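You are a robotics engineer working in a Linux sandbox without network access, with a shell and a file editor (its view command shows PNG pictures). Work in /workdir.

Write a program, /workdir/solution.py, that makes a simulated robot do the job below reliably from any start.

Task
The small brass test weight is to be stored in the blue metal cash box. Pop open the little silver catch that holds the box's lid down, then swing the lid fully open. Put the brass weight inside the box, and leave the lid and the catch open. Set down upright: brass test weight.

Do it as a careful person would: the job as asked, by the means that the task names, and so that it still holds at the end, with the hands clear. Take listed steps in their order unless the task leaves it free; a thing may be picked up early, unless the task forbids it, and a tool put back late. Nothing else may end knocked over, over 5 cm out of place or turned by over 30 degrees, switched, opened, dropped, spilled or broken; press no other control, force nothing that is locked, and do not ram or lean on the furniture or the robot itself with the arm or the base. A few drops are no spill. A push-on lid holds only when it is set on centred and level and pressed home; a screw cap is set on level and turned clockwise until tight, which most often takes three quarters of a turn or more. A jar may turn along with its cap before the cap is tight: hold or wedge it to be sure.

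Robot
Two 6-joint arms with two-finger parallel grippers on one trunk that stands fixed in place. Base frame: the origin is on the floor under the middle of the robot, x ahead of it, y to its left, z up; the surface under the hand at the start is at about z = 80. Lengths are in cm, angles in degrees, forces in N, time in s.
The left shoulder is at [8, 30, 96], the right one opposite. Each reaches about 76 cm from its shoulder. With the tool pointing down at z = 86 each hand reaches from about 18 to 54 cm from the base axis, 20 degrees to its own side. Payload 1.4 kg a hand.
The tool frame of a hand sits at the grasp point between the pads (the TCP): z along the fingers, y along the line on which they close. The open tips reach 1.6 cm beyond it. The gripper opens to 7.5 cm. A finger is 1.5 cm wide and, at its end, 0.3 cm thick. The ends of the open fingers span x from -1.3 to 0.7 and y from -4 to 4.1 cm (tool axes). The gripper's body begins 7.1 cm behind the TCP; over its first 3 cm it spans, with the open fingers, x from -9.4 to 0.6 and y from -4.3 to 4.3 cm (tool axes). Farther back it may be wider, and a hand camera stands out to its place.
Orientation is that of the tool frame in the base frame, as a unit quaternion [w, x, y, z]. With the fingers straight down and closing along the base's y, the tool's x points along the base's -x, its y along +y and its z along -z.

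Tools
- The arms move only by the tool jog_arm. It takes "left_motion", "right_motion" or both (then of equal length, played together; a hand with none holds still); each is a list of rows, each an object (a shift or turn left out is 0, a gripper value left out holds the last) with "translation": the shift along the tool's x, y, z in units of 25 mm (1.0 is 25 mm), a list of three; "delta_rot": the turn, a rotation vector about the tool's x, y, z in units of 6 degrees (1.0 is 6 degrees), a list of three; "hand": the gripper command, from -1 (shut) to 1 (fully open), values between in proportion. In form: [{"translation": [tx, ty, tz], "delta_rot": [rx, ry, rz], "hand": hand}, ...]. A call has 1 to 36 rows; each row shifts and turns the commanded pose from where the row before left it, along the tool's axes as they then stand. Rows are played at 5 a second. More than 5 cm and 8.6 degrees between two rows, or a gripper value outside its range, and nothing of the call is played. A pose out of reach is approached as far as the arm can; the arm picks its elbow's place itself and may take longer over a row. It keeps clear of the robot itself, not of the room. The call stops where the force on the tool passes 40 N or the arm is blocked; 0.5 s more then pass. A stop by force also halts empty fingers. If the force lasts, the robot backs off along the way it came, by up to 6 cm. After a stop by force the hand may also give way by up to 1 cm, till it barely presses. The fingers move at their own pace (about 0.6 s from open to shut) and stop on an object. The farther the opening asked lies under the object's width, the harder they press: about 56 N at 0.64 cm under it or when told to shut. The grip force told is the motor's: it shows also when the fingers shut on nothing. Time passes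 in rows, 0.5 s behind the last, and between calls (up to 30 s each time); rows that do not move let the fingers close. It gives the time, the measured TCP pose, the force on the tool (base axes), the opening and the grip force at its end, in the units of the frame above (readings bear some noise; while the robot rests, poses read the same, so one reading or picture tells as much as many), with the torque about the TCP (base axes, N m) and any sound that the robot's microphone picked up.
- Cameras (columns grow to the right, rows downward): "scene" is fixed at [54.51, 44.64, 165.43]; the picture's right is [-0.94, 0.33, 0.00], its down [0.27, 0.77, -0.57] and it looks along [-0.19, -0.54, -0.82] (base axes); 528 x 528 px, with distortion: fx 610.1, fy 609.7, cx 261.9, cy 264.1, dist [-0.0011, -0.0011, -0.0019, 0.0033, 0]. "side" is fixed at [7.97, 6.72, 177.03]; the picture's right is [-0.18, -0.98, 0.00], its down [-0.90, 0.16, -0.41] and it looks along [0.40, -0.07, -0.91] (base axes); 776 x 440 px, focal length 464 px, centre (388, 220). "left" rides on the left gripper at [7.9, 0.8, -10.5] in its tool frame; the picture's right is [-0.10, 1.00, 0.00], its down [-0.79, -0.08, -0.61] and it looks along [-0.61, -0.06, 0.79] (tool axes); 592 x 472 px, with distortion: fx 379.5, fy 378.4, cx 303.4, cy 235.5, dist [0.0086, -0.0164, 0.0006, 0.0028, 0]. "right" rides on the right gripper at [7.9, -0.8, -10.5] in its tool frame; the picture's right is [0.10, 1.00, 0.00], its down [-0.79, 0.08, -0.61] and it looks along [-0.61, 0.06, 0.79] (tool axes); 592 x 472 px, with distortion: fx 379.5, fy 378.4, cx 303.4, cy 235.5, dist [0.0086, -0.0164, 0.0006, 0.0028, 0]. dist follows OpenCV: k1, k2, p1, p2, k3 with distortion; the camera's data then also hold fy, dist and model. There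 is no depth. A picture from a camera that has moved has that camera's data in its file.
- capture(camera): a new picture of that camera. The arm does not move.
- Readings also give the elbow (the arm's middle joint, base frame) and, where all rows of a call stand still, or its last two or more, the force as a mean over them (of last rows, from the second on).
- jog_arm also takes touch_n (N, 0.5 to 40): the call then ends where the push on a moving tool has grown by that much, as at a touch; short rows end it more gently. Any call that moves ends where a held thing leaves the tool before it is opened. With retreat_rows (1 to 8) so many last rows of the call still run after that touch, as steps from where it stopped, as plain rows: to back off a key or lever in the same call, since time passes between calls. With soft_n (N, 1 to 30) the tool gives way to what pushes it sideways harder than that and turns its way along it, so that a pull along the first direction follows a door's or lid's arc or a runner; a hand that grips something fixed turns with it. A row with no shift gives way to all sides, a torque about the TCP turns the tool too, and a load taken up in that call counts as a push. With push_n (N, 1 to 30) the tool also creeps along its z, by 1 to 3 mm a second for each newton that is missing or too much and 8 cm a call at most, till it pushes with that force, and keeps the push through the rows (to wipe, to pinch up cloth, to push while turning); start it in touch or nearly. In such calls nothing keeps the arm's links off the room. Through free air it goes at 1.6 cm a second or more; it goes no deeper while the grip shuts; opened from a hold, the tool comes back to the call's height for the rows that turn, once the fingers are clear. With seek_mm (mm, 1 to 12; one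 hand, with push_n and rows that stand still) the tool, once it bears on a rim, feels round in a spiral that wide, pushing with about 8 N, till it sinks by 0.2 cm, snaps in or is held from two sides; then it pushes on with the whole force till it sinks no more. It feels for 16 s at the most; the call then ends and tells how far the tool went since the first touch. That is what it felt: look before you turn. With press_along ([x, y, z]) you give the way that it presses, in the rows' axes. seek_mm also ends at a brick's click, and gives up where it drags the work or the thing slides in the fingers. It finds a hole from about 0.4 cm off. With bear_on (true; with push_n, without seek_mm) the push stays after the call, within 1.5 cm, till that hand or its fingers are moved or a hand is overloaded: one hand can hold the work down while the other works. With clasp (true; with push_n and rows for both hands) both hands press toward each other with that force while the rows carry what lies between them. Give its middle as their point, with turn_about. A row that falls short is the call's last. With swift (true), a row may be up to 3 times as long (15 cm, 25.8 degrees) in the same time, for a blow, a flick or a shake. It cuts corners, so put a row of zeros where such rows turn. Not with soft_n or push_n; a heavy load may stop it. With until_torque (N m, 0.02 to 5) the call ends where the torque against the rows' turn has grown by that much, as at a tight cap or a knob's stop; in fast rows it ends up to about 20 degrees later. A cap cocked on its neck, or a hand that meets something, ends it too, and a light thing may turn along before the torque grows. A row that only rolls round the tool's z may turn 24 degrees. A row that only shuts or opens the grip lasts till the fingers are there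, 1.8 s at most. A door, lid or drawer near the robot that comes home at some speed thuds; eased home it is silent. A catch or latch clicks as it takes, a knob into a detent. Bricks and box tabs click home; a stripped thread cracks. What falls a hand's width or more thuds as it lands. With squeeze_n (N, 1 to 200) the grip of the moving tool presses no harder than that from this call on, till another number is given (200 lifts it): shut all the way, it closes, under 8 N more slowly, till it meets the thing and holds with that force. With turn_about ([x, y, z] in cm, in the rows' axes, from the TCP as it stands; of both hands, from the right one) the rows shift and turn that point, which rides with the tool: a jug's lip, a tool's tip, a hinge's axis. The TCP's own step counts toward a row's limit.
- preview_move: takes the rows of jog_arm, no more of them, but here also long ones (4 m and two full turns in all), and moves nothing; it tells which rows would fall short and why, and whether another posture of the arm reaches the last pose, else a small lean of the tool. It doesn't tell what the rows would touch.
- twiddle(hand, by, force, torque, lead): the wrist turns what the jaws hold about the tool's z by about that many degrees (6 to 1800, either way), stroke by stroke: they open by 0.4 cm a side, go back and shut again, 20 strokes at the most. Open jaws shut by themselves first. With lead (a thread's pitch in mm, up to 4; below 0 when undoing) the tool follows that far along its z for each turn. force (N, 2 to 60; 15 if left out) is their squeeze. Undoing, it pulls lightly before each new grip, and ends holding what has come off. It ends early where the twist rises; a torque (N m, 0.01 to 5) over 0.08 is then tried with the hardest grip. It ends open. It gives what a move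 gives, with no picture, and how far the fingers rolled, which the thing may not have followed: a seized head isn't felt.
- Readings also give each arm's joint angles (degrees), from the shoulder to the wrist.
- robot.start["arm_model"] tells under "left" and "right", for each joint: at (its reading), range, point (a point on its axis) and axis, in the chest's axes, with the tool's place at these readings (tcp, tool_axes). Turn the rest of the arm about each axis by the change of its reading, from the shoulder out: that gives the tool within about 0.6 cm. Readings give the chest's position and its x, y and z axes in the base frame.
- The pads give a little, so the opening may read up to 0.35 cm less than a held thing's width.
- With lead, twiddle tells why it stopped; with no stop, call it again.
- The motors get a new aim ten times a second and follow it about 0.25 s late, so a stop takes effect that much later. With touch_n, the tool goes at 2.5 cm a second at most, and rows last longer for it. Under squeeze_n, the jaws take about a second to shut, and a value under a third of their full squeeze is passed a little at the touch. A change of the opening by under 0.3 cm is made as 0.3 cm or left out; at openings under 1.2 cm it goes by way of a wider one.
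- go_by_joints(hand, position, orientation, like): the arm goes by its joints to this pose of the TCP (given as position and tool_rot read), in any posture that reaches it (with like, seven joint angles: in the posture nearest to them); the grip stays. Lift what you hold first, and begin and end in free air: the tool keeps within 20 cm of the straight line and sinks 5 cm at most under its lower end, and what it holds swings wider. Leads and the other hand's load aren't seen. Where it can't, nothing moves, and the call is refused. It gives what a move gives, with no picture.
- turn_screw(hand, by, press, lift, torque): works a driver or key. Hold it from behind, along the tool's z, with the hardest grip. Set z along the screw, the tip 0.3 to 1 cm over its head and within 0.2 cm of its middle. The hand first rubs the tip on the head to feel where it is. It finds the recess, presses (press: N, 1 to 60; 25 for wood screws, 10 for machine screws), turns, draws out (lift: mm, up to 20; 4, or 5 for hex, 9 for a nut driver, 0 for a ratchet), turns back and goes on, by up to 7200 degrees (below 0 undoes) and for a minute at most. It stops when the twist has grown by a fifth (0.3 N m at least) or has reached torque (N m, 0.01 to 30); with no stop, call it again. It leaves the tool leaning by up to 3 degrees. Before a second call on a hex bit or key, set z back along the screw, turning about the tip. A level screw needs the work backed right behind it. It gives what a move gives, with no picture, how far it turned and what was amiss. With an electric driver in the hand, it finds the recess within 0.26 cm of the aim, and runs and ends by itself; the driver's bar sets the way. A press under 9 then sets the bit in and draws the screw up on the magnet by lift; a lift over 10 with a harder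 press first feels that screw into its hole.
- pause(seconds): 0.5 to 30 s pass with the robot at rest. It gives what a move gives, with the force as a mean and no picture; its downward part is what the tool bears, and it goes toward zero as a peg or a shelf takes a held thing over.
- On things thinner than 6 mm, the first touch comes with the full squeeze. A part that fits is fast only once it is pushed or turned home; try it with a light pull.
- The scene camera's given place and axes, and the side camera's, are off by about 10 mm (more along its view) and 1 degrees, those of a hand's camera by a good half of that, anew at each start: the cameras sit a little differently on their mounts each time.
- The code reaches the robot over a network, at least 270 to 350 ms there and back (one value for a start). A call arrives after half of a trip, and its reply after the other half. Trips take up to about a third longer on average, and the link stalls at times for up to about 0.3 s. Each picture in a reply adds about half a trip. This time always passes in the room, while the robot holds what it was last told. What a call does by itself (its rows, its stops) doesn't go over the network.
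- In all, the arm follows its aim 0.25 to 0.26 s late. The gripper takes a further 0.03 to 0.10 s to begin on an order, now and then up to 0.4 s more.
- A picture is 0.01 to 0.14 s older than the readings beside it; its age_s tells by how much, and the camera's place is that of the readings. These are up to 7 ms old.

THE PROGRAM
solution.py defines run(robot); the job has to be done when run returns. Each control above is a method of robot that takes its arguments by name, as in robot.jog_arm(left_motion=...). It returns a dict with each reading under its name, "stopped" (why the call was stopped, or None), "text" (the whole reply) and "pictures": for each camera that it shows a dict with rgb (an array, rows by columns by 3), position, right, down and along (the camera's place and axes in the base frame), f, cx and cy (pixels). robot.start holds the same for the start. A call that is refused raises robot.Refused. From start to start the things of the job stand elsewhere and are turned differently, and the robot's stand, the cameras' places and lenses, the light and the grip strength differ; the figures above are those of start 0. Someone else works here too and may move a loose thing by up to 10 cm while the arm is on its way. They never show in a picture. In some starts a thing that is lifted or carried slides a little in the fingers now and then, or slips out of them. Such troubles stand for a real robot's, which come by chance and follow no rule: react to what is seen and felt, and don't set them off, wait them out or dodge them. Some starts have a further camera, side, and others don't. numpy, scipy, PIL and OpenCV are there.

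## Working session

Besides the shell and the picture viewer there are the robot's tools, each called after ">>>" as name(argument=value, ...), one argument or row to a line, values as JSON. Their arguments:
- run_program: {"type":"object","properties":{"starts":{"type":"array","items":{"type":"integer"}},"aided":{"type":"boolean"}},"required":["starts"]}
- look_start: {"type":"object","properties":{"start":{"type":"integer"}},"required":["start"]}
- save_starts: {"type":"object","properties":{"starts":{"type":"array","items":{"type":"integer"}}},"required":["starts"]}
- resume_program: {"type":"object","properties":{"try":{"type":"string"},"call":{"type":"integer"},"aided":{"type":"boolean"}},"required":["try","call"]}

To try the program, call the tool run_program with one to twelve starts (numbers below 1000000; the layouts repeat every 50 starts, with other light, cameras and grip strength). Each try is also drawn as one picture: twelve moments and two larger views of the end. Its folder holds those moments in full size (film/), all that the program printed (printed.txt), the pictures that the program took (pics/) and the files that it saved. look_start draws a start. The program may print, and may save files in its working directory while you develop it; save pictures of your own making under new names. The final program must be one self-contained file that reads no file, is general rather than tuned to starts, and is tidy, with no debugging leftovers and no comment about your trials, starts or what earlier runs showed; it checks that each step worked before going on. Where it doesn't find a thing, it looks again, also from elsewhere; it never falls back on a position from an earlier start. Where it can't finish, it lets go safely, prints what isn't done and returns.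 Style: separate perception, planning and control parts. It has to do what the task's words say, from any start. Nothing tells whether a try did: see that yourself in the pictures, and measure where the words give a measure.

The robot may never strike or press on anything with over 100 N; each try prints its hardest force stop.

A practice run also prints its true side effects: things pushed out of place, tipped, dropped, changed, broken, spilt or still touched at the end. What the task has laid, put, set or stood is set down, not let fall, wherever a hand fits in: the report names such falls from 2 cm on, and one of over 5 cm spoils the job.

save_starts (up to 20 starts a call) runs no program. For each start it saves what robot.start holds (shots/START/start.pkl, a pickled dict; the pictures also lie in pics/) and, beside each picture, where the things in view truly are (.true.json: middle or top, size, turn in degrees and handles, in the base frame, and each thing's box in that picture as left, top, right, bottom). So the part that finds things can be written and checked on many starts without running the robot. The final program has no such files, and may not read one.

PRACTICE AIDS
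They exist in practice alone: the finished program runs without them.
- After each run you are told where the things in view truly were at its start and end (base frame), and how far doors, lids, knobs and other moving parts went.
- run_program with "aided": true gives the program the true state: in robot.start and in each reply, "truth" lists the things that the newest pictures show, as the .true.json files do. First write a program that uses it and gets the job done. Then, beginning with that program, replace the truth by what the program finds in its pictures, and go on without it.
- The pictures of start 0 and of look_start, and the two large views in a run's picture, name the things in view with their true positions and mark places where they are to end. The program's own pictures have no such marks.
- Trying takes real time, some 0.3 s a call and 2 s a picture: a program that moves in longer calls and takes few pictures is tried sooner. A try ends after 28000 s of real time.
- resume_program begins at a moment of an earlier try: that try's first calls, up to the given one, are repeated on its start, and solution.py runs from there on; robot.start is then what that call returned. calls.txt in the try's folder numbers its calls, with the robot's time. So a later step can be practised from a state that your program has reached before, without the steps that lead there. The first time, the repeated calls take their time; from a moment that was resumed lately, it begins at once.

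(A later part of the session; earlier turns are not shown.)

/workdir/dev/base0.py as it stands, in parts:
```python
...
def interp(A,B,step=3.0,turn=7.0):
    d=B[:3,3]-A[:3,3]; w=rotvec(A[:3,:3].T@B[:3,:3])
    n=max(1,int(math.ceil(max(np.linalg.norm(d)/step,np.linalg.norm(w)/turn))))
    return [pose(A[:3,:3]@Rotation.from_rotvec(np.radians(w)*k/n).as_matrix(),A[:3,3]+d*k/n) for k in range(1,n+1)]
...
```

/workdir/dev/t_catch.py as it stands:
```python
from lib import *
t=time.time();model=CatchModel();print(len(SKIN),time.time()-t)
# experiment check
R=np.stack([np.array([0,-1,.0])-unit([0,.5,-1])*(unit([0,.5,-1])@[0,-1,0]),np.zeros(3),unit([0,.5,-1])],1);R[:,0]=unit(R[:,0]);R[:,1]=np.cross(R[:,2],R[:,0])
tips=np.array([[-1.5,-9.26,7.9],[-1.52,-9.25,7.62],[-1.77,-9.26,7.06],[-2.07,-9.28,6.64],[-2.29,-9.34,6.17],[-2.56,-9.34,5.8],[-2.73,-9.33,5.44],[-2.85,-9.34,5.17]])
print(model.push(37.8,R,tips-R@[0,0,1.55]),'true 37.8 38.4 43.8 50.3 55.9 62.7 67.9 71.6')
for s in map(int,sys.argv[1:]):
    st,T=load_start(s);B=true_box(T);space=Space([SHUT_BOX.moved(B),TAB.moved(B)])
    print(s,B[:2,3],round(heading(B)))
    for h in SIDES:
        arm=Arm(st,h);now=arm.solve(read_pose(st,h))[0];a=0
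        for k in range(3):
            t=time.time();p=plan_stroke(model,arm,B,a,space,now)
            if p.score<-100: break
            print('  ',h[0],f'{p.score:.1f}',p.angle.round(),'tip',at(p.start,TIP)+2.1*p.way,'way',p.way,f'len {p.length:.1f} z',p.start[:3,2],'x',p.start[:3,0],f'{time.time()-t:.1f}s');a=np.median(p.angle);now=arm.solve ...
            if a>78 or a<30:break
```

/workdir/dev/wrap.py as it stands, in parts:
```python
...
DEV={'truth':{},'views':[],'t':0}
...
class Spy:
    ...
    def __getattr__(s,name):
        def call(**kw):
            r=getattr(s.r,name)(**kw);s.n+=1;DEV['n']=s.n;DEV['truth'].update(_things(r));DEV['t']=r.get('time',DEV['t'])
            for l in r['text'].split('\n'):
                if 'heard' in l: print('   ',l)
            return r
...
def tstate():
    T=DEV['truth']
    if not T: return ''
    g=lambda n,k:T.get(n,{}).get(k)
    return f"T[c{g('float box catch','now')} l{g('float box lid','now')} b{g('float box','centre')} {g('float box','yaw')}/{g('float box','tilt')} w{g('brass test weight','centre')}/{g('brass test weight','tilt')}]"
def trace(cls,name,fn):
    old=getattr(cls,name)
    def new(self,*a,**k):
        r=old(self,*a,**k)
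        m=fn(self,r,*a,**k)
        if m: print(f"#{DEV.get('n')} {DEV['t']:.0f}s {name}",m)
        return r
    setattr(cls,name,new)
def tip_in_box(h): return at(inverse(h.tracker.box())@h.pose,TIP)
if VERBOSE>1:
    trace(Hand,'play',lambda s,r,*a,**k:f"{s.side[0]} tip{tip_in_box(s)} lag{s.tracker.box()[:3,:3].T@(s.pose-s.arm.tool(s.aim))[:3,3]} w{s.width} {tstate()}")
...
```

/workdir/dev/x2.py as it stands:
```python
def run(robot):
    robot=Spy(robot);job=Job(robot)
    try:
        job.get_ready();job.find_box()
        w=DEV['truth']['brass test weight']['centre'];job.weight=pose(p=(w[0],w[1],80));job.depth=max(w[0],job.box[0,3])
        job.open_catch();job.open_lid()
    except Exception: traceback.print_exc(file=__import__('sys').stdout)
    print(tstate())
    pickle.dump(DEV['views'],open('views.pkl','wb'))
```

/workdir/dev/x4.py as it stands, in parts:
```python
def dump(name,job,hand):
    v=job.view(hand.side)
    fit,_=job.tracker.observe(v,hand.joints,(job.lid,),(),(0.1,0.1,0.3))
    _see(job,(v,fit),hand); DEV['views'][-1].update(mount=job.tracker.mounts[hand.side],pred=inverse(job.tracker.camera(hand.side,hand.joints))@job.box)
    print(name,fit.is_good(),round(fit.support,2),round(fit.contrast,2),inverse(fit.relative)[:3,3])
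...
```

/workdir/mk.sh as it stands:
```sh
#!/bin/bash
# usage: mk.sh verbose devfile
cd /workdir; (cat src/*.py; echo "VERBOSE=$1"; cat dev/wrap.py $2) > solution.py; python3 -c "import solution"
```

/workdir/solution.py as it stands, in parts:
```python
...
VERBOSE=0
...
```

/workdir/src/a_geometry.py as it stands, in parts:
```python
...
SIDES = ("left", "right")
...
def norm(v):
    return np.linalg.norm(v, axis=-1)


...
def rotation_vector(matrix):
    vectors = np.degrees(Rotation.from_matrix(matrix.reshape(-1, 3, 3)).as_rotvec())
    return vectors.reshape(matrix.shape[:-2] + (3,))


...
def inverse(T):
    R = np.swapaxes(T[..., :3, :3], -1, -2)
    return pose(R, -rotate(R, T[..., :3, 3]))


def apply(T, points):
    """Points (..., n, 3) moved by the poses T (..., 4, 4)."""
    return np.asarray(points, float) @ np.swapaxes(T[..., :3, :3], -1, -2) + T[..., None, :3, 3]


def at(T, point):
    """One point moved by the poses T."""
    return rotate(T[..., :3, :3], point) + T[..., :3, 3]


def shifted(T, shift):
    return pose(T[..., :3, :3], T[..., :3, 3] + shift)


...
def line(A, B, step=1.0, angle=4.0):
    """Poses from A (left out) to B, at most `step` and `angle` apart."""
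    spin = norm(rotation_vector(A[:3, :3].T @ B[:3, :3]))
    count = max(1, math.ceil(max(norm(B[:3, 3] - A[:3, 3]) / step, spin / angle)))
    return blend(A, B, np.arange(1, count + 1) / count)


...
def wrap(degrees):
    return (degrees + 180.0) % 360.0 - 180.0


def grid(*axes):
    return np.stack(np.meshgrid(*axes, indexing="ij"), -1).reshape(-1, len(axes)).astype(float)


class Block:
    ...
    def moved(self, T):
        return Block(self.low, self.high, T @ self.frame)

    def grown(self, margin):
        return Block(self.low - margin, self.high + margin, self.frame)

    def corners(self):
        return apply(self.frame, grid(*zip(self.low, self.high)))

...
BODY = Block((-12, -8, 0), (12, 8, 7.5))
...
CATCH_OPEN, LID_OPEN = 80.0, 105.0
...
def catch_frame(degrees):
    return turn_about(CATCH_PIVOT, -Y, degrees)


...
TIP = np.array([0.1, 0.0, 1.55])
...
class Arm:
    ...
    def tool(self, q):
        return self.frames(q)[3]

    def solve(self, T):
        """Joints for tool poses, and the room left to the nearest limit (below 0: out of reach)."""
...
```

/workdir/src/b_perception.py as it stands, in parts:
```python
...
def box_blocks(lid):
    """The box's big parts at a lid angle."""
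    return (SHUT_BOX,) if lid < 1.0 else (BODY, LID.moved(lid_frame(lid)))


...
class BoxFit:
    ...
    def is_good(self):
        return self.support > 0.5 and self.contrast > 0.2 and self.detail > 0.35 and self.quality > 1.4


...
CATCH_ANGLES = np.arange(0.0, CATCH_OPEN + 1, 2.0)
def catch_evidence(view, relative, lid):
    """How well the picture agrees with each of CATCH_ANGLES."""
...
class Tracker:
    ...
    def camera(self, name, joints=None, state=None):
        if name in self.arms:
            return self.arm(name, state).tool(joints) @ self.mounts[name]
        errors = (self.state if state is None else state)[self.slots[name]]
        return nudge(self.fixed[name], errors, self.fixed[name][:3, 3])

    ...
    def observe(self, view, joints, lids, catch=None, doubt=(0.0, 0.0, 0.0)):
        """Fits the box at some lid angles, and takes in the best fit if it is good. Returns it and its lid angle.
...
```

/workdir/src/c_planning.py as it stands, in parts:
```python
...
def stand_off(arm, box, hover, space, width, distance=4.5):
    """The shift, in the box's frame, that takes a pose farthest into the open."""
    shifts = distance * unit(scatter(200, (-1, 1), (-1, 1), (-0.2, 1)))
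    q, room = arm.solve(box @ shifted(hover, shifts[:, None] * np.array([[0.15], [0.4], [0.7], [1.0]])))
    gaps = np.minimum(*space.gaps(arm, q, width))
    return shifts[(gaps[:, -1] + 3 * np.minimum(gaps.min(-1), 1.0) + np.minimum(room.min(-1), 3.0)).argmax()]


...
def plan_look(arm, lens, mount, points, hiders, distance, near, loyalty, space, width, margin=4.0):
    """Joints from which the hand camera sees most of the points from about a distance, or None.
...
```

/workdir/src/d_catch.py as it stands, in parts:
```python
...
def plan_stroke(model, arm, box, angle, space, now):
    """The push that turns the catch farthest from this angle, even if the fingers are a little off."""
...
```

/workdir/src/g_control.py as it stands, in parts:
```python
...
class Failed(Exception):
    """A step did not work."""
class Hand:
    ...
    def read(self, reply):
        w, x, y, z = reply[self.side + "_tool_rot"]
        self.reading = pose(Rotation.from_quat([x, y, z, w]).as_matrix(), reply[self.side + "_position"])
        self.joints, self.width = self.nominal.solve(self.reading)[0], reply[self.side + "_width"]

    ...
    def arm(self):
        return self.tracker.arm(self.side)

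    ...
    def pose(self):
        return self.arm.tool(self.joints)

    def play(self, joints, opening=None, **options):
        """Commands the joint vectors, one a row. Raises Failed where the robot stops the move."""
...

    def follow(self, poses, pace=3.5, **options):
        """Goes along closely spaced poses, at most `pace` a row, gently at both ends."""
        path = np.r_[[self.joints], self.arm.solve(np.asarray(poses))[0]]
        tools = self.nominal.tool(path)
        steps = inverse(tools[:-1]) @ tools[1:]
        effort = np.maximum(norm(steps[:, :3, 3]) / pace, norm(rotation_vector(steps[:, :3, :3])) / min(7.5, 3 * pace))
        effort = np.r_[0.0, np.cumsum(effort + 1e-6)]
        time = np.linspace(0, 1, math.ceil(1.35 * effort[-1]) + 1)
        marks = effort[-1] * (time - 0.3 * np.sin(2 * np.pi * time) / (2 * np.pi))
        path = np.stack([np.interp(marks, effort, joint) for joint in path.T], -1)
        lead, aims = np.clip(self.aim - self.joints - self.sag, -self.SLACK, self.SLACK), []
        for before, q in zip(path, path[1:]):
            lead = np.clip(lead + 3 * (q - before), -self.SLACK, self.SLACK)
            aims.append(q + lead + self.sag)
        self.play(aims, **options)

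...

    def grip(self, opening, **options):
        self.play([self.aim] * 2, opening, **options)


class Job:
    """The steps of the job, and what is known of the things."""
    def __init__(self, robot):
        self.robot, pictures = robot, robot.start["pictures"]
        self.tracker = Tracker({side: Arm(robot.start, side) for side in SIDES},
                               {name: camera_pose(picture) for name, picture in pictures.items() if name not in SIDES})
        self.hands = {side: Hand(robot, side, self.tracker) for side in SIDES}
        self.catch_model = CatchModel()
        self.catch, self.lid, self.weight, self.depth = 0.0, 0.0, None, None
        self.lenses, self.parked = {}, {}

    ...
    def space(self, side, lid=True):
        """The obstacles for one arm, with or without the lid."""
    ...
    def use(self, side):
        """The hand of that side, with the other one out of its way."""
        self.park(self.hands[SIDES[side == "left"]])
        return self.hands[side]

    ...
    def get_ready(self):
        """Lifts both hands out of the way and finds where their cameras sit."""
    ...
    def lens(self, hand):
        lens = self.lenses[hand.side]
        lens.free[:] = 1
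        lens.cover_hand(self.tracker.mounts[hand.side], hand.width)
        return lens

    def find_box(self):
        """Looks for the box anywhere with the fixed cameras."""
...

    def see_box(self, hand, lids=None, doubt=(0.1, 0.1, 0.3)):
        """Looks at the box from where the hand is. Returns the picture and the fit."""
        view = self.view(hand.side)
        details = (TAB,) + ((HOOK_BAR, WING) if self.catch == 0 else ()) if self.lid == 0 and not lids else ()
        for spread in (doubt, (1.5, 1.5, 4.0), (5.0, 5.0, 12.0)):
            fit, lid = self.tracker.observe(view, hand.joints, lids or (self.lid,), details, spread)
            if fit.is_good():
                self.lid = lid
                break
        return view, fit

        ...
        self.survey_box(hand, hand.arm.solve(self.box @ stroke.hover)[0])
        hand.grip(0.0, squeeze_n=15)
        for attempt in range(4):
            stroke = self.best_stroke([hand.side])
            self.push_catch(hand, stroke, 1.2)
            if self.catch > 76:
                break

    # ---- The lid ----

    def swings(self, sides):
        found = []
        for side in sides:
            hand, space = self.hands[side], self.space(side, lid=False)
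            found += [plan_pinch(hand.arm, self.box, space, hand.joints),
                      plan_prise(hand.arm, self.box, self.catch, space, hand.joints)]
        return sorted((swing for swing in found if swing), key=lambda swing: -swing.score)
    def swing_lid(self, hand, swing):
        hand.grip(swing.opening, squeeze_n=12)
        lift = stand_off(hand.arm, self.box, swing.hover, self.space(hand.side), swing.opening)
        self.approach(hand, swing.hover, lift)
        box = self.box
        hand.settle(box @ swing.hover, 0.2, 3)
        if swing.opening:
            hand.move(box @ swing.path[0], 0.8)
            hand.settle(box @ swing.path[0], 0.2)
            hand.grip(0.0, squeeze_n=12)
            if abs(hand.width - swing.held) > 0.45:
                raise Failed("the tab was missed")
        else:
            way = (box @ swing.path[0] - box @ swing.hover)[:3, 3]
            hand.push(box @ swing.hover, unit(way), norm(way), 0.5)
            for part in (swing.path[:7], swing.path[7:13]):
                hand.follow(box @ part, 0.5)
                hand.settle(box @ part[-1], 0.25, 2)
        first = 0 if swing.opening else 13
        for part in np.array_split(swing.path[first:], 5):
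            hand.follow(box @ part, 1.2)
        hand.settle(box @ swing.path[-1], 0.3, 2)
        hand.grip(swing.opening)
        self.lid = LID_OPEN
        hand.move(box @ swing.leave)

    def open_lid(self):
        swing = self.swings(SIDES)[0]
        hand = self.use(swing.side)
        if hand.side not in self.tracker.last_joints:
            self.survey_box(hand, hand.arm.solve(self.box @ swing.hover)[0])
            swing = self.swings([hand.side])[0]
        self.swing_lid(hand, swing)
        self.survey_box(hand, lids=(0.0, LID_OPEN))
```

```bash
cd /workdir/dev; (python3 t_catch.py 3 4 14 > /tmp/o1 &  python3 t_catch.py 12 29 33 > /tmp/o2; wait); cat /tmp/o1 /tmp/o2 | cut -c1-190
```

```text
298 0.9892356395721436
(array([37.33, 37.33, 37.33, 37.33, 37.33, 37.33, 37.33, 37.33]), array([False, False, False, False, False, False, False, False])) true 37.8 38.4 43.8 50.3 55.9 62.7 67.9 71.6
3 [46.  -3.6] -84
   l -1.3 [40. 40. 40. 40. 40. 40. 40. 40. 40.] tip [ 0.1  -8.61  8.85] way [-0.98  0.16 -0.14] len 3.9 z [ 0.63  0.37 -0.68] x [-0.59 -0.34 -0.73] 3.3s
   l -0.8 [80. 80. 80. 80. 80. 80. 80. 80. 80.] tip [-1.95 -8.71  7.95] way [-0.67  0.05 -0.74] len 4.2 z [ 0.68  0.5  -0.54] x [-0.56 -0.13 -0.82] 3.3s
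   r -1.9 [40. 40. 35. 40. 35. 40. 35. 37. 35.] tip [ 0.74 -9.05  8.42] way [-0.96  0.29 -0.01] len 4.8 z [ 0.03  0.17 -0.98] x [ 0.67 -0.73 -0.1 ] 3.3s
   r -1.0 [80. 80. 80. 80. 80. 80. 80. 80. 80.] tip [-2.36 -8.77  7.61] way [-0.54 -0.02 -0.84] len 4.2 z [-0.05  0.2  -0.98] x [ 0.99 -0.1  -0.07] 3.1s
4 [63.4  2.5] 11
   l -4.2 [40. 40. 35. 37. 40. 40. 40. 32. 40.] tip [-0.21 -8.48  8.68] way [-0.98  0.11 -0.16] len 3.5 z [ 0.76 -0.29 -0.59] x [-0.52 -0.81 -0.27] 3.1s
   l -5.9 [67. 64. 61. 61. 67. 67. 59. 59. 64.] tip [-1.94 -8.99  7.64] way [-0.22 -0.32 -0.92] len 3.1 z [ 0.8  -0.15 -0.59] x [-0.6  -0.38 -0.71] 3.2s
   l -3.6 [72. 69. 64. 64. 75. 69. 64. 64. 72.] tip [-2.76 -8.79  7.8 ] way [-0.1  -0.45 -0.89] len 3.0 z [ 0.84 -0.09 -0.54] x [-0.55 -0.24 -0.8 ] 3.1s
   r -1.6 [40. 40. 40. 40. 40. 40. 40. 40. 40.] tip [-0.11 -9.12  8.54] way [-0.98  0.1  -0.17] len 3.8 z [ 0.66  0.14 -0.74] x [-0.09  0.99  0.11] 3.2s
   r -0.8 [80. 80. 80. 80. 80. 80. 80. 80. 80.] tip [-1.57 -9.    8.55] way [-0.62 -0.03 -0.79] len 5.1 z [ 0.74  0.04 -0.67] x [-0.16  0.98 -0.12] 3.3s
14 [53.7 -8. ] -166
   l -1.3 [40. 40. 40. 40. 40. 40. 40. 40. 40.] tip [ 0.13 -8.62  8.94] way [-0.97  0.19 -0.15] len 4.6 z [-0.64  0.44 -0.63] x [ 0.46 -0.43 -0.78] 3.9s
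   l -1.0 [80. 80. 80. 80. 80. 80. 80. 80. 80.] tip [-1.56 -8.78  8.12] way [-0.72  0.05 -0.69] len 5.1 z [-0.36  0.51 -0.78] x [ 0.84 -0.19 -0.51] 3.8s
   r -1.2 [40. 40. 40. 40. 40. 40. 40. 40. 40.] tip [ 0.81 -8.84  9.07] way [-0.98  0.11 -0.17] len 5.5 z [-0.68  0.08 -0.73] x [ 0.71 -0.19 -0.68] 3.3s
   r -0.8 [80. 80. 80. 80. 80. 80. 80. 80. 80.] tip [-1.65 -8.77  8.6 ] way [-0.74 -0.   -0.68] len 5.5 z [-0.67  0.19 -0.72] x [ 0.7  -0.14 -0.7 ] 3.5s
298 0.8185698986053467
(array([37.33, 37.33, 37.33, 37.33, 37.33, 37.33, 37.33, 37.33]), array([False, False, False, False, False, False, False, False])) true 37.8 38.4 43.8 50.3 55.9 62.7 67.9 71.6
12 [54.6 -6.6] 82
   l -5.9 [27. 24. 40. 24. 37. 19. 37. 19. 29.] tip [ 0.11 -9.1   8.52] way [-0.9   0.07 -0.42] len 3.5 z [-0.35 -0.6  -0.72] x [ 0.82 -0.57  0.08] 3.0s
   r -2.0 [40. 40. 40. 40. 40. 40. 40. 40. 40.] tip [-0.15 -9.16  8.61] way [-0.98  0.12 -0.15] len 4.0 z [ 0.54 -0.47 -0.7 ] x [ 0.66  0.76 -0.  ] 3.2s
   r -3.6 [69. 72. 72. 69. 69. 69. 72. 69. 72.] tip [-1.58 -9.14  7.88] way [-0.85  0.   -0.53] len 4.5 z [ 0.5  -0.27 -0.82] x [0.85 0.35 0.41] 3.0s
   r -1.7 [77. 77. 77. 80. 80. 77. 77. 80. 80.] tip [ -1.04 -10.6    6.26] way [ 0.09 -0.26 -0.96] len 3.6 z [ 0.11 -0.42 -0.9 ] x [0.99 0.14 0.06] 2.8s
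29 [ 58.3 -12.4] 110
   l -7.8 [16. 16. 21. 13. 16. 13. 16. 13. 13.] tip [ 0.49 -9.    8.83] way [-0.79  0.35 -0.5 ] len 3.0 z [-0.8  -0.31 -0.52] x [ 0.59 -0.59 -0.55] 2.9s
   r -3.1 [40. 40. 37. 37. 29. 40. 40. 29. 35.] tip [ 0.72 -9.04  9.  ] way [-0.94  0.26 -0.19] len 4.5 z [ 0.38 -0.61 -0.69] x [-0.8   0.16 -0.58] 2.9s
   r -5.5 [61. 61. 61. 64. 61. 61. 61. 61. 61.] tip [-2.29 -9.1   8.39] way [-0.58 -0.19 -0.79] len 4.1 z [ 0.28 -0.53 -0.8 ] x [-0.96 -0.19 -0.21] 3.4s
   r -4.5 [61. 61. 64. 61. 61. 64. 67. 61. 61.] tip [-2.32 -8.74  8.11] way [-0.7  -0.11 -0.71] len 3.1 z [ 0.32 -0.52 -0.79] x [-0.95 -0.2  -0.26] 3.0s
33 [56.8 -7.1] 94
   l -6.8 [21. 21. 40. 19. 27. 16. 21. 13. 21.] tip [ 0.64 -8.93  8.98] way [-0.8  -0.03 -0.6 ] len 3.6 z [-0.56 -0.46 -0.69] x [ 0.68 -0.73 -0.06] 3.0s
   r -2.2 [40. 40. 40. 40. 37. 40. 40. 35. 40.] tip [ 0.03 -9.02  8.77] way [-0.96  0.19 -0.19] len 3.8 z [ 0.39 -0.65 -0.65] x [-0.84  0.03 -0.54] 3.2s
   r -5.3 [67. 64. 61. 64. 61. 64. 61. 61. 64.] tip [-2.32 -9.24  7.53] way [-0.52 -0.31 -0.79] len 3.4 z [ 0.43 -0.44 -0.79] x [-0.9  -0.28 -0.34] 3.5s
   r -3.9 [67. 64. 64. 64. 67. 67. 64. 64. 64.] tip [-2.51 -9.47  6.74] way [-0.14 -0.31 -0.94] len 1.8 z [ 0.5  -0.43 -0.75] x [-0.87 -0.21 -0.45] 3.3s
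```

```bash
cd /workdir; python3 - <<'E'
s=open('src/g_control.py').read()
a=s.index('    def follow(self');b=s.index('    def grip(')
s=s[:a]+'''    def follow(self, poses, pace=3.5, free=True, **options):
        """Goes along closely spaced poses, at most `pace` a row, gently at both ends.

        A move that ends in free air tells how far the joints sag.
        """
        path = np.r_[[self.joints], self.arm.solve(np.asarray(poses))[0]]
        tools = self.nominal.tool(path)
        steps = inverse(tools[:-1]) @ tools[1:]
        effort = np.maximum(norm(steps[:, :3, 3]) / pace, norm(rotation_vector(steps[:, :3, :3])) / min(7.5, 3 * pace))
        effort = np.r_[0.0, np.cumsum(effort + 1e-6)]
        time = np.linspace(0, 1, math.ceil(1.35 * effort[-1]) + 1)
        marks = effort[-1] * (time - 0.3 * np.sin(2 * np.pi * time) / (2 * np.pi))
        path = np.stack([np.interp(marks, effort, joint) for joint in path.T], -1)
        lead, aims = self.lead(), []
        for before, q in zip(path, path[1:]):
            lead = np.clip(lead + 3 * (q - before), -self.SLACK, self.SLACK)
            aims.append(q + lead + self.sag)
        self.play(aims, **options)
        if free:
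            self.sag += 0.3 * np.clip(path[-1] - self.joints, -1, 1) * (np.abs(lead) > 0.9 * self.SLACK)

    def lead(self):
        """How far the command is ahead of each joint for its friction."""
        return np.clip(self.aim - self.joints - self.sag, -self.SLACK, self.SLACK)

    def move(self, target, pace=1.5, **options):
        self.follow(line(self.pose, target, 0.5), pace, **options)

    def aim_for(self, goal):
        """The command that brings the joints from rest to a goal near by."""
        error, lead = goal - self.joints, self.aim - self.joints - self.sag
        way = np.sign(error) * (np.abs(error) > 0.15)
        lead = np.where((way != 0) & (way * lead < 0.6 * self.SLACK), 0.6 * way * self.SLACK, lead)
        return goal + np.clip(lead, -3.5 * self.SLACK, 3.5 * self.SLACK) + self.sag

    def miss(self, target):
        return at(target, TIP) - at(self.pose, TIP)

    def settle(self, target, tolerance=0.13, tries=5):
        """Works the fingertips onto a pose near by. Returns how far off they stay."""
        for _ in range(tries):
            if norm(self.miss(target)) < tolerance:
                break
            self.play([self.aim_for(self.arm.solve(target)[0])])
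        return norm(self.miss(target))

    def push(self, start, way, length, give, step=0.4):
        """Goes along a line step by step, till its end or till the hand trails by `give`.

        Returns the poses passed, and how much of the length is left.
        """
        passed, side_step, lead = [self.pose], np.zeros(3), self.lead()
        travel, before = -self.miss(start) @ way, self.joints
        while True:
            gone = -self.miss(start) @ way
            if gone > length - 0.08 or travel - gone > give:
                return np.array(passed), length - gone
            if len(passed) > 1:
                side_step = np.clip(side_step + 0.5 * (self.miss(start) + gone * way), -0.6, 0.6)
            travel += np.clip(length - gone, 0.25, step)
            q = self.arm.solve(shifted(start, travel * way + side_step))[0]
            lead, before = np.clip(lead + 1.5 * (q - before), -self.SLACK, self.SLACK), q
            self.play([q + lead + self.sag])
            passed.append(self.pose)

'''+s[b:]
a=s.index('    def see_box(');b=s.index('    # ---- The lid')
s=s[:a]+'''    def see_box(self, hand, lids=None, doubt=(0.05, 0.05, 0.2)):
        """Looks at the box from where the hand is. Returns the picture and the fit."""
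        view = self.view(hand.side)
        for spread in (doubt, (1.5, 1.5, 4.0), (5.0, 5.0, 12.0)):
            fit, lid = self.tracker.observe(view, hand.joints, lids or (self.lid,), self.seen_catch, spread)
            if fit.is_good():
                self.lid = lid
                break
        return view, fit

    def look_at(self, hand, points, distance, near, loyalty):
        """Takes a hand to where its camera sees some points."""
        hiders = [block.moved(self.box).grown(-0.2) for block in box_blocks(self.lid)]
        goal = plan_look(hand.arm, self.lens(hand), self.tracker.mounts[hand.side], points, hiders, distance,
                         near, loyalty, self.space(hand.side), hand.width)
        if goal is None:
            raise Failed(f"the {hand.side} hand has no place to look from")
        self.travel(hand, goal)

    def survey_box(self, hand, near, loyalty=0.02, lids=None, doubt=(0.05, 0.05, 0.2)):
        """Looks at the whole box and its catch, from a posture like `near`."""
        catch = apply(catch_frame(self.catch), [(0.5, -8.7, 8.8), (-1.2, -8.9, 8.8), (0, -10.4, 6.1), (0, -10.4, 3.5)])
        points = np.r_[grid((-12, -6, 6, 12), (-8,), (8.2,)), grid((-12, 12), (-3, 8), (8.2,)), [(0, 8, 8.2)], catch]
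        self.look_at(hand, apply(self.box, points), 24.0, near, loyalty)
        view, fit = self.see_box(hand, lids, doubt)
        if not fit.is_good():
            raise Failed("the box is not where it was")
        return view, fit

    def approach(self, hand, hover, lift):
        """Takes a hand to a pose in the box's frame by way of one `lift` away from it, looking at the box from both."""
        box = self.box
        self.travel(hand, hand.arm.solve(box @ shifted(hover, lift))[0])
        self.see_box(hand)
        if norm(apply(self.box, BODY.corners()) - apply(box, BODY.corners())).max() > 1.5:
            raise Failed("the box has moved")
        hand.move(self.box @ hover)
        return self.see_box(hand)

    # ---- The catch ----

    def best_stroke(self, sides):
        strokes = [plan_stroke(self.catch_model, self.hands[side].arm, self.box, self.catch, self.space(side),
                               self.hands[side].joints) for side in sides]
        return max(strokes, key=lambda stroke: stroke.score)

    def push_catch(self, hand, stroke, give):
        lift = stand_off(hand.arm, self.box, stroke.hover, self.space(hand.side), 0.0)
        self.approach(hand, stroke.hover, lift)
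        passed, _ = hand.push(self.box @ stroke.start, self.box[:3, :3] @ stroke.way, stroke.length + 0.15, give)
        felt = self.catch_model.follow(self.catch, inverse(self.box) @ passed)
        self.seen_catch = None
        hand.move(self.box @ stroke.hover, 1.0)
        hand.move(self.box @ shifted(stroke.hover, lift))
        self.catch = felt
        view, fit = self.survey_box(hand, hand.joints, doubt=(0.5, 0.5, 1.5))
        self.read_catch(view, fit, felt)

    def read_catch(self, view, fit, felt):
        evidence = catch_evidence(view, fit.relative, self.lid)
        self.catch = CATCH_ANGLES[(evidence - 1.5 * np.minimum(((CATCH_ANGLES - felt) / 20) ** 2, 1)).argmax()]
        self.seen_catch = self.catch if evidence.max() > 4 else None
        return evidence

    def open_catch(self):
        stroke = self.best_stroke(SIDES)
        hand = self.use(stroke.side)
        hand.grip(0.0, squeeze_n=15)
        self.survey_box(hand, hand.arm.solve(self.box @ stroke.hover)[0])
        for attempt in range(5):
            stroke = self.best_stroke([hand.side])
            self.push_catch(hand, stroke, 1.5)
            if self.catch > 75:
                break

'''+s[b:]
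s=s.replace("self.catch, self.lid, self.weight, self.depth = 0.0, 0.0, None, None","self.catch, self.seen_catch, self.lid, self.weight, self.depth = 0.0, 0.0, 0.0, None, None")
s=s.replace("self.survey_box(hand, lids=(0.0, LID_OPEN))","self.survey_box(hand, hand.joints, 0.004, (0.0, LID_OPEN))")
s=s.replace("hand.follow(box @ part, 0.5)","hand.follow(box @ part, 0.5, False)").replace("hand.follow(box @ part, 1.2)","hand.follow(box @ part, 1.2, False)")
open('src/g_control.py','w').write(s)
s=open('dev/wrap.py').read()
a=s.index('if VERBOSE>1')
s=s[:a]
s=s.replace("""print(f"#{DEV.get('n')} {DEV['t']:.0f}s {name}",m)""","""log(f"#{DEV.get('n')} {name} {m}")""")
s=s.replace("print('   ',l)","log('    '+l)")
s+='''LOG=[]
def log(m): LOG.append(m)
def finish():
    open('log.txt','w').write('\\n'.join(LOG)+'\\n'); pickle.dump(DEV['views'],open('views.pkl','wb'))
if VERBOSE>1:
    trace(Hand,'play',lambda s,r,*a,**k:f"{s.side[0]} tip{tip_in_box(s)} lag{s.tracker.box()[:3,:3].T@(s.pose-s.arm.tool(s.aim-s.sag))[:3,3]} w{s.width} {tstate()}")
def keep(view,**k):
    DEV['views'].append(dict(n=DEV['n'],pic=dict(rgb=view.rgb,f=view.focal[0],fy=view.focal[1],cx=view.centre[0],cy=view.centre[1],dist=view.distortion,right=view.frame[:3,0],down=view.frame[:3,1],along=view.frame[:3,2],position=view.frame[:3,3]),free=np.packbits(view.free),name=view.name,truth=copy.deepcopy(DEV['truth']),**k))
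def _see(s,r,hand,*a,**k):
    view,fit=r
    keep(view,rel=fit.relative,good=fit.is_good(),lid=s.lid,catch=s.catch,pred=inverse(s.tracker.camera(hand.side,hand.joints))@s.box)
    return f"{'ok' if fit.is_good() else 'BAD'} s{fit.support:.2f} c{fit.contrast:.2f} d{fit.detail:.2f} ch{fit.change} box{s.tracker.state[:3]} lid{s.lid}"
trace(Job,'see_box',_see)
trace(Job,'best_stroke',lambda s,p,*a:f"{p.side} {p.score:.1f} {p.angle.min():.0f}-{p.angle.max():.0f} tip{at(p.start,TIP)} way{p.way} len{p.length:.1f} z{p.start[:3,2]} x{p.start[:3,0]} sag{s.hands[p.side].sag}")
trace(Job,'read_catch',lambda s,r,v,f,felt:f"felt {felt:.0f} seen {CATCH_ANGLES[r.argmax()]:.0f} ({r.max():.1f}) -> {s.catch:.0f} {tstate()}")
trace(Job,'swings',lambda s,r,*a:' '.join(f"{p.side[0]} w{p.held} {p.score:.1f};" for p in r))
trace(Job,'swing_lid',lambda s,r,*a:tstate())
trace(Job,'find_box',lambda s,r,*a:f"{s.tracker.state[:3]} {tstate()}")
'''
s=s.replace('''    return f"T[c{g('float box catch','now')} l{g('float box lid','now')} b{g('float box','centre')} {g('float box','yaw')}/{g('float box','tilt')} w{g('brass test weight','centre')}/{g('brass test weight','tilt')}]"''',
'''    f=lambda v:','.join(map(str,v or []))
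    return f"T[c{g('float box catch','now')} l{g('float box lid','now')} b{f(g('float box','centre')[:2])},{g('float box','yaw'):.0f} w{f(g('brass test weight','centre'))}/{g('brass test weight','tilt')}]"''')
open('dev/wrap.py','w').write(s)
open('dev/x2.py','w').write('''def run(robot):
    robot=Spy(robot);job=Job(robot)
    try:
        job.get_ready();job.find_box()
        w=DEV['truth']['brass test weight']['centre'];job.weight=pose(p=(w[0],w[1],80));job.depth=max(w[0],job.box[0,3])
        job.open_catch()
        if job.catch>55: job.open_lid()
    except Exception: log(traceback.format_exc()[-600:])
    log(tstate());finish()
''')
E
./mk.sh 2 dev/x2.py
```

```text
(no output)
```

>>> run_program(
  starts=[3,4,14,12],
  aided=true,
)

```text
start 3: the program ran to its end; ended at 76 s after 37 calls; force stops 0; side effects: none; picture: runs/011_start3/film.png
truly, at the start (base frame, cm): float box catch middle [37.0, -4.3, 85.5], turned to 0.0 degrees (shut 0.0, open 80.0); float box lid middle [45.8, -3.8, 87.9], turned to -0.0 degrees (shut 0.0, open 105.0); brass test weight middle [55.2, 31.6, 83.0], turned -143.0 degrees; float box middle [46.0, -3.6, 83.7], turned -84.0 degrees; print key middle [71.5, 38.0, 85.8], slid to -0.0 (shut 0.0, open 0.4); scale power switch middle [73.8, 30.8, 85.8], turned to -9.0 degrees (shut 9.0, open -9.0); onion key middle [71.5, 44.4, 85.8], slid to -0.0 (shut 0.0, open 0.4); label printer middle [74.6, 22.1, 83.6], turned -90.0 degrees; lime key middle [71.5, 49.0, 85.8], slid to -0.0 (shut 0.0, open 0.4); tare key middle [75.9, 39.0, 85.8], slid to -0.0 (shut 0.0, open 0.4); chilli key middle [75.9, 44.4, 85.8], slid to -0.0 (shut 0.0, open 0.4); avocado key middle [71.5, 53.6, 85.8], slid to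 -0.0 (shut 0.0, open 0.4); label roll lid middle [79.5, 22.1, 87.6], turned to -0.0 degrees (shut 0.0, open 105.0); cucumber key middle [75.9, 49.0, 85.8], slid to -0.0 (shut 0.0, open 0.4); tomato key middle [75.9, 53.6, 85.8], slid to -0.0 (shut 0.0, open 0.4)
truly, at the end (base frame, cm): float box catch middle [37.0, -4.3, 85.5], turned to 0.0 degrees (shut 0.0, open 80.0); float box lid middle [45.8, -3.8, 87.9], turned to -0.0 degrees (shut 0.0, open 105.0); brass test weight middle [55.2, 31.6, 83.0], turned -143.0 degrees; print key middle [71.5, 38.0, 85.8], slid to -0.0 (shut 0.0, open 0.4); scale power switch middle [73.8, 30.8, 85.8], turned to -9.0 degrees (shut 9.0, open -9.0); onion key middle [71.5, 44.4, 85.8], slid to -0.0 (shut 0.0, open 0.4); tare key middle [75.9, 39.0, 85.8], slid to -0.0 (shut 0.0, open 0.4); label printer middle [74.6, 22.1, 83.6], turned -90.0 degrees; lime key middle [71.5, 49.0, 85.8], slid to -0.0 (shut 0.0, open 0.4); chilli key middle [75.9, 44.4, 85.8], slid to -0.0 (shut 0.0, open 0.4); label roll lid middle [79.5, 22.1, 87.6], turned to -0.0 degrees (shut 0.0, open 105.0); cucumber key middle [75.9, 49.0, 85.8], slid to -0.0 (shut 0.0, open 0.4); price scale middle [84.8, 42.0, 96.7], turned -90.0 degrees; platter of the price scale middle [88.7, 42.0, 87.6], turned -90.0 degrees; float box middle [46.0, -3.6, 83.7], turned -84.0 degrees; bruised tomato middle [80.5, 4.8, 83.0], turned -90.0 degrees
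truly, parts that move: float box catch turns from 0 (shut) to 80 (open) degrees: 0 at the start, 0 to 0 on the way, 0 at the end; float box lid turns from 0 (shut) to 105 (open) degrees: -0 at the start, -0 to -0 on the way, -0 at the end; print key slides from 0 (shut) to 4 (open) mm: -0 at the start, -0 to -0 on the way, -0 at the end; scale power switch turns from 9 (shut) to -9 (open) degrees: -9 at the start, -9 to -9 on the way, -9 at the end; onion key slides from 0 (shut) to 4 (open) mm: -0 at the start, -0 to -0 on the way, -0 at the end; lime key slides from 0 (shut) to 4 (open) mm: -0 at the start, -0 to -0 on the way, -0 at the end; tare key slides from 0 (shut) to 4 (open) mm: -0 at the start, -0 to -0 on the way, -0 at the end; chilli key slides from 0 (shut) to 4 (open) mm: -0 at the start, -0 to -0 on the way, -0 at the end

start 4: the program ran to its end; ended at 263 s after 158 calls; force stops 0; side effects: none; picture: runs/011_start4/film.png
truly, at the start (base frame, cm): float box catch middle [64.8, -6.4, 85.5], turned to 0.0 degrees (shut 0.0, open 80.0); float box lid middle [63.6, 2.3, 87.9], turned to -0.0 degrees (shut 0.0, open 105.0); brass test weight middle [54.6, 33.2, 83.0], turned -60.0 degrees; float box middle [63.4, 2.5, 83.7], turned 11.0 degrees; print key middle [76.5, 43.0, 85.8], slid to -0.0 (shut 0.0, open 0.4); scale power switch middle [78.8, 35.8, 85.8], turned to -9.0 degrees (shut 9.0, open -9.0); label printer middle [79.6, 27.1, 83.6], turned -90.0 degrees; onion key middle [76.5, 49.4, 85.8], slid to -0.0 (shut 0.0, open 0.4); tare key middle [80.9, 44.0, 85.8], slid to -0.0 (shut 0.0, open 0.4); lime key middle [76.5, 54.0, 85.8], slid to -0.0 (shut 0.0, open 0.4); label roll lid middle [84.5, 27.1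, 87.6], turned to -0.0 degrees (shut 0.0, open 105.0)
truly, at the end (base frame, cm): float box catch middle [64.5, -4.1, 84.7], turned to 74.8 degrees (shut 0.0, open 80.0); float box lid middle [61.8, 13.2, 96.1], turned to 93.3 degrees (shut 0.0, open 105.0); brass test weight middle [54.6, 33.2, 83.0], turned -60.0 degrees; float box middle [63.4, 4.8, 83.7], turned 12.0 degrees; dial scale needle middle [93.2, -6.0, 91.1], turned to 0.2 degrees (shut -45.0, open 390.0); bruised tomato middle [85.5, 9.8, 83.0], turned -90.0 degrees; dial scale plate middle [102.0, -6.0, 100.7], slid to 0.0 (shut -0.2, open 2.1); weighing pan middle [102.0, -6.0, 104.3], turned -90.0 degrees; dial scale middle [101.4, -6.0, 88.9], turned -90.0 degrees
truly, parts that move: float box catch turns from 0 (shut) to 80 (open) degrees: 0 at the start, 0 to 75 on the way, 74.8 at the end; float box lid turns from 0 (shut) to 105 (open) degrees: -0 at the start, -0 to 93.3 on the way, 93.3 at the end; print key slides from 0 (shut) to 4 (open) mm: -0 at the start, -0 to -0 on the way, -0 at the end; scale power switch turns from 9 (shut) to -9 (open) degrees: -9 at the start, -9 to -9 on the way, -9 at the end; onion key slides from 0 (shut) to 4 (open) mm: -0 at the start, -0 to -0 on the way, -0 at the end; tare key slides from 0 (shut) to 4 (open) mm: -0 at the start, -0 to -0 on the way, -0 at the end; lime key slides from 0 (shut) to 4 (open) mm: -0 at the start, -0 to -0 on the way, -0 at the end; label roll lid turns from 0 (shut) to 105 (open) degrees: -0 at the start, -0 to -0 on the way, -0 at the end

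start 14: the program ran to its end; ended at 33 s after 13 calls; force stops 0; side effects: none; picture: runs/011_start14/film.png
truly, at the start (base frame, cm): float box catch middle [51.8, 0.8, 85.5], turned to 0.0 degrees (shut 0.0, open 80.0); float box lid middle [53.4, -7.8, 87.9], turned to -0.0 degrees (shut 0.0, open 105.0); brass test weight middle [41.9, 17.9, 83.0], turned 46.0 degrees; float box middle [53.7, -8.0, 83.7], turned -166.0 degrees; print key middle [71.5, 33.0, 85.8], slid to -0.0 (shut 0.0, open 0.4); onion key middle [71.5, 39.4, 85.8], slid to -0.0 (shut 0.0, open 0.4); scale power switch middle [73.8, 25.8, 85.8], turned to -9.0 degrees (shut 9.0, open -9.0); lime key middle [71.5, 44.0, 85.8], slid to -0.0 (shut 0.0, open 0.4); tare key middle [75.9, 34.0, 85.8], slid to -0.0 (shut 0.0, open 0.4); avocado key middle [71.5, 48.6, 85.8], slid to -0.0 (shut 0.0, open 0.4); label printer middle [74.6, 17.1, 83.6], turned -90.0 degrees; chilli key middle [75.9, 39.4, 85.8], slid to -0.0 (shut 0.0, open 0.4); cucumber key middle [75.9, 44.0, 85.8], slid to -0.0 (shut 0.0, open 0.4); tomato key middle [75.9, 48.6, 85.8], slid to -0.0 (shut 0.0, open 0.4); label roll lid middle [79.5, 17.1, 87.6], turned to -0.0 degrees (shut 0.0, open 105.0)
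truly, at the end (base frame, cm): float box catch middle [51.8, 0.8, 85.5], turned to 0.0 degrees (shut 0.0, open 80.0); float box lid middle [53.4, -7.8, 87.9], turned to -0.0 degrees (shut 0.0, open 105.0); brass test weight middle [41.9, 17.9, 83.0], turned 46.0 degrees; float box middle [53.7, -8.0, 83.7], turned -166.0 degrees; bruised tomato middle [80.5, -0.2, 83.0], turned -90.0 degrees; label printer middle [74.6, 17.1, 83.6], turned -90.0 degrees
truly, parts that move: float box catch turns from 0 (shut) to 80 (open) degrees: 0 at the start, 0 to 0 on the way, 0 at the end; float box lid turns from 0 (shut) to 105 (open) degrees: -0 at the start, -0 to -0 on the way, -0 at the end; print key slides from 0 (shut) to 4 (open) mm: -0 at the start, -0 to -0 on the way, -0 at the end; onion key slides from 0 (shut) to 4 (open) mm: -0 at the start, -0 to -0 on the way, -0 at the end; scale power switch turns from 9 (shut) to -9 (open) degrees: -9 at the start, -9 to -9 on the way, -9 at the end; lime key slides from 0 (shut) to 4 (open) mm: -0 at the start, -0 to -0 on the way, -0 at the end; tare key slides from 0 (shut) to 4 (open) mm: -0 at the start, -0 to -0 on the way, -0 at the end; avocado key slides from 0 (shut) to 4 (open) mm: -0 at the start, -0 to -0 on the way, -0 at the end

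start 12: the program ran to its end; ended at 253 s after 143 calls; force stops 0; side effects: none; picture: runs/011_start12/film.png
truly, at the start (base frame, cm): float box catch middle [63.5, -8.1, 85.5], turned to 0.0 degrees (shut 0.0, open 80.0); float box lid middle [54.9, -6.4, 87.9], turned to -0.0 degrees (shut 0.0, open 105.0); brass test weight middle [47.3, 18.2, 83.0], turned -50.0 degrees; float box middle [54.6, -6.6, 83.7], turned 82.0 degrees; print key middle [81.5, 38.0, 85.8], slid to -0.0 (shut 0.0, open 0.4); scale power switch middle [83.8, 30.8, 85.8], turned to -9.0 degrees (shut 9.0, open -9.0); onion key middle [81.5, 44.4, 85.8], slid to -0.0 (shut 0.0, open 0.4)
truly, at the end (base frame, cm): float box catch middle [63.0, -8.1, 84.7], turned to 72.4 degrees (shut 0.0, open 80.0); float box lid middle [44.2, -4.8, 95.8], turned to 105.0 degrees (shut 0.0, open 105.0); brass test weight middle [47.3, 18.2, 83.0], turned -50.0 degrees; float box top [54.2, -6.3, 80.3], turned 83.0 degrees; float box middle [54.2, -6.3, 83.7], turned 83.0 degrees; bruised tomato middle [90.5, 4.8, 83.0], turned -90.0 degrees; label printer middle [84.6, 22.1, 83.6], turned -90.0 degrees; label roll lid middle [89.5, 22.1, 87.6], turned to -0.0 degrees (shut 0.0, open 105.0); scale power switch middle [83.8, 30.8, 85.8], turned to -9.0 degrees (shut 9.0, open -9.0); dial scale needle middle [98.2, -11.0, 91.1], turned to 0.2 degrees (shut -45.0, open 390.0); print key middle [81.5, 38.0, 85.8], slid to -0.0 (shut 0.0, open 0.4)
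truly, parts that move: float box catch turns from 0 (shut) to 80 (open) degrees: 0 at the start, 0 to 72.4 on the way, 72.4 at the end; float box lid turns from 0 (shut) to 105 (open) degrees: -0 at the start, -0 to 105 on the way, 105 at the end; print key slides from 0 (shut) to 4 (open) mm: -0 at the start, -0 to -0 on the way, -0 at the end; scale power switch turns from 9 (shut) to -9 (open) degrees: -9 at the start, -9 to -9 on the way, -9 at the end; onion key slides from 0 (shut) to 4 (open) mm: -0 at the start, -0 to -0 on the way, -0 at the end; label roll lid turns from 0 (shut) to 105 (open) degrees: -0 at the start, -0 to -0 on the way, -0 at the end; dial scale plate slides from -2 (shut) to 21 (open) mm: 0 at the start, 0 to 0 on the way, 0 at the end; dial scale needle turns from -45 (shut) to 390 (open) degrees: 0.2 at the start, 0.2 to 0.2 on the way, 0.2 at the end
```

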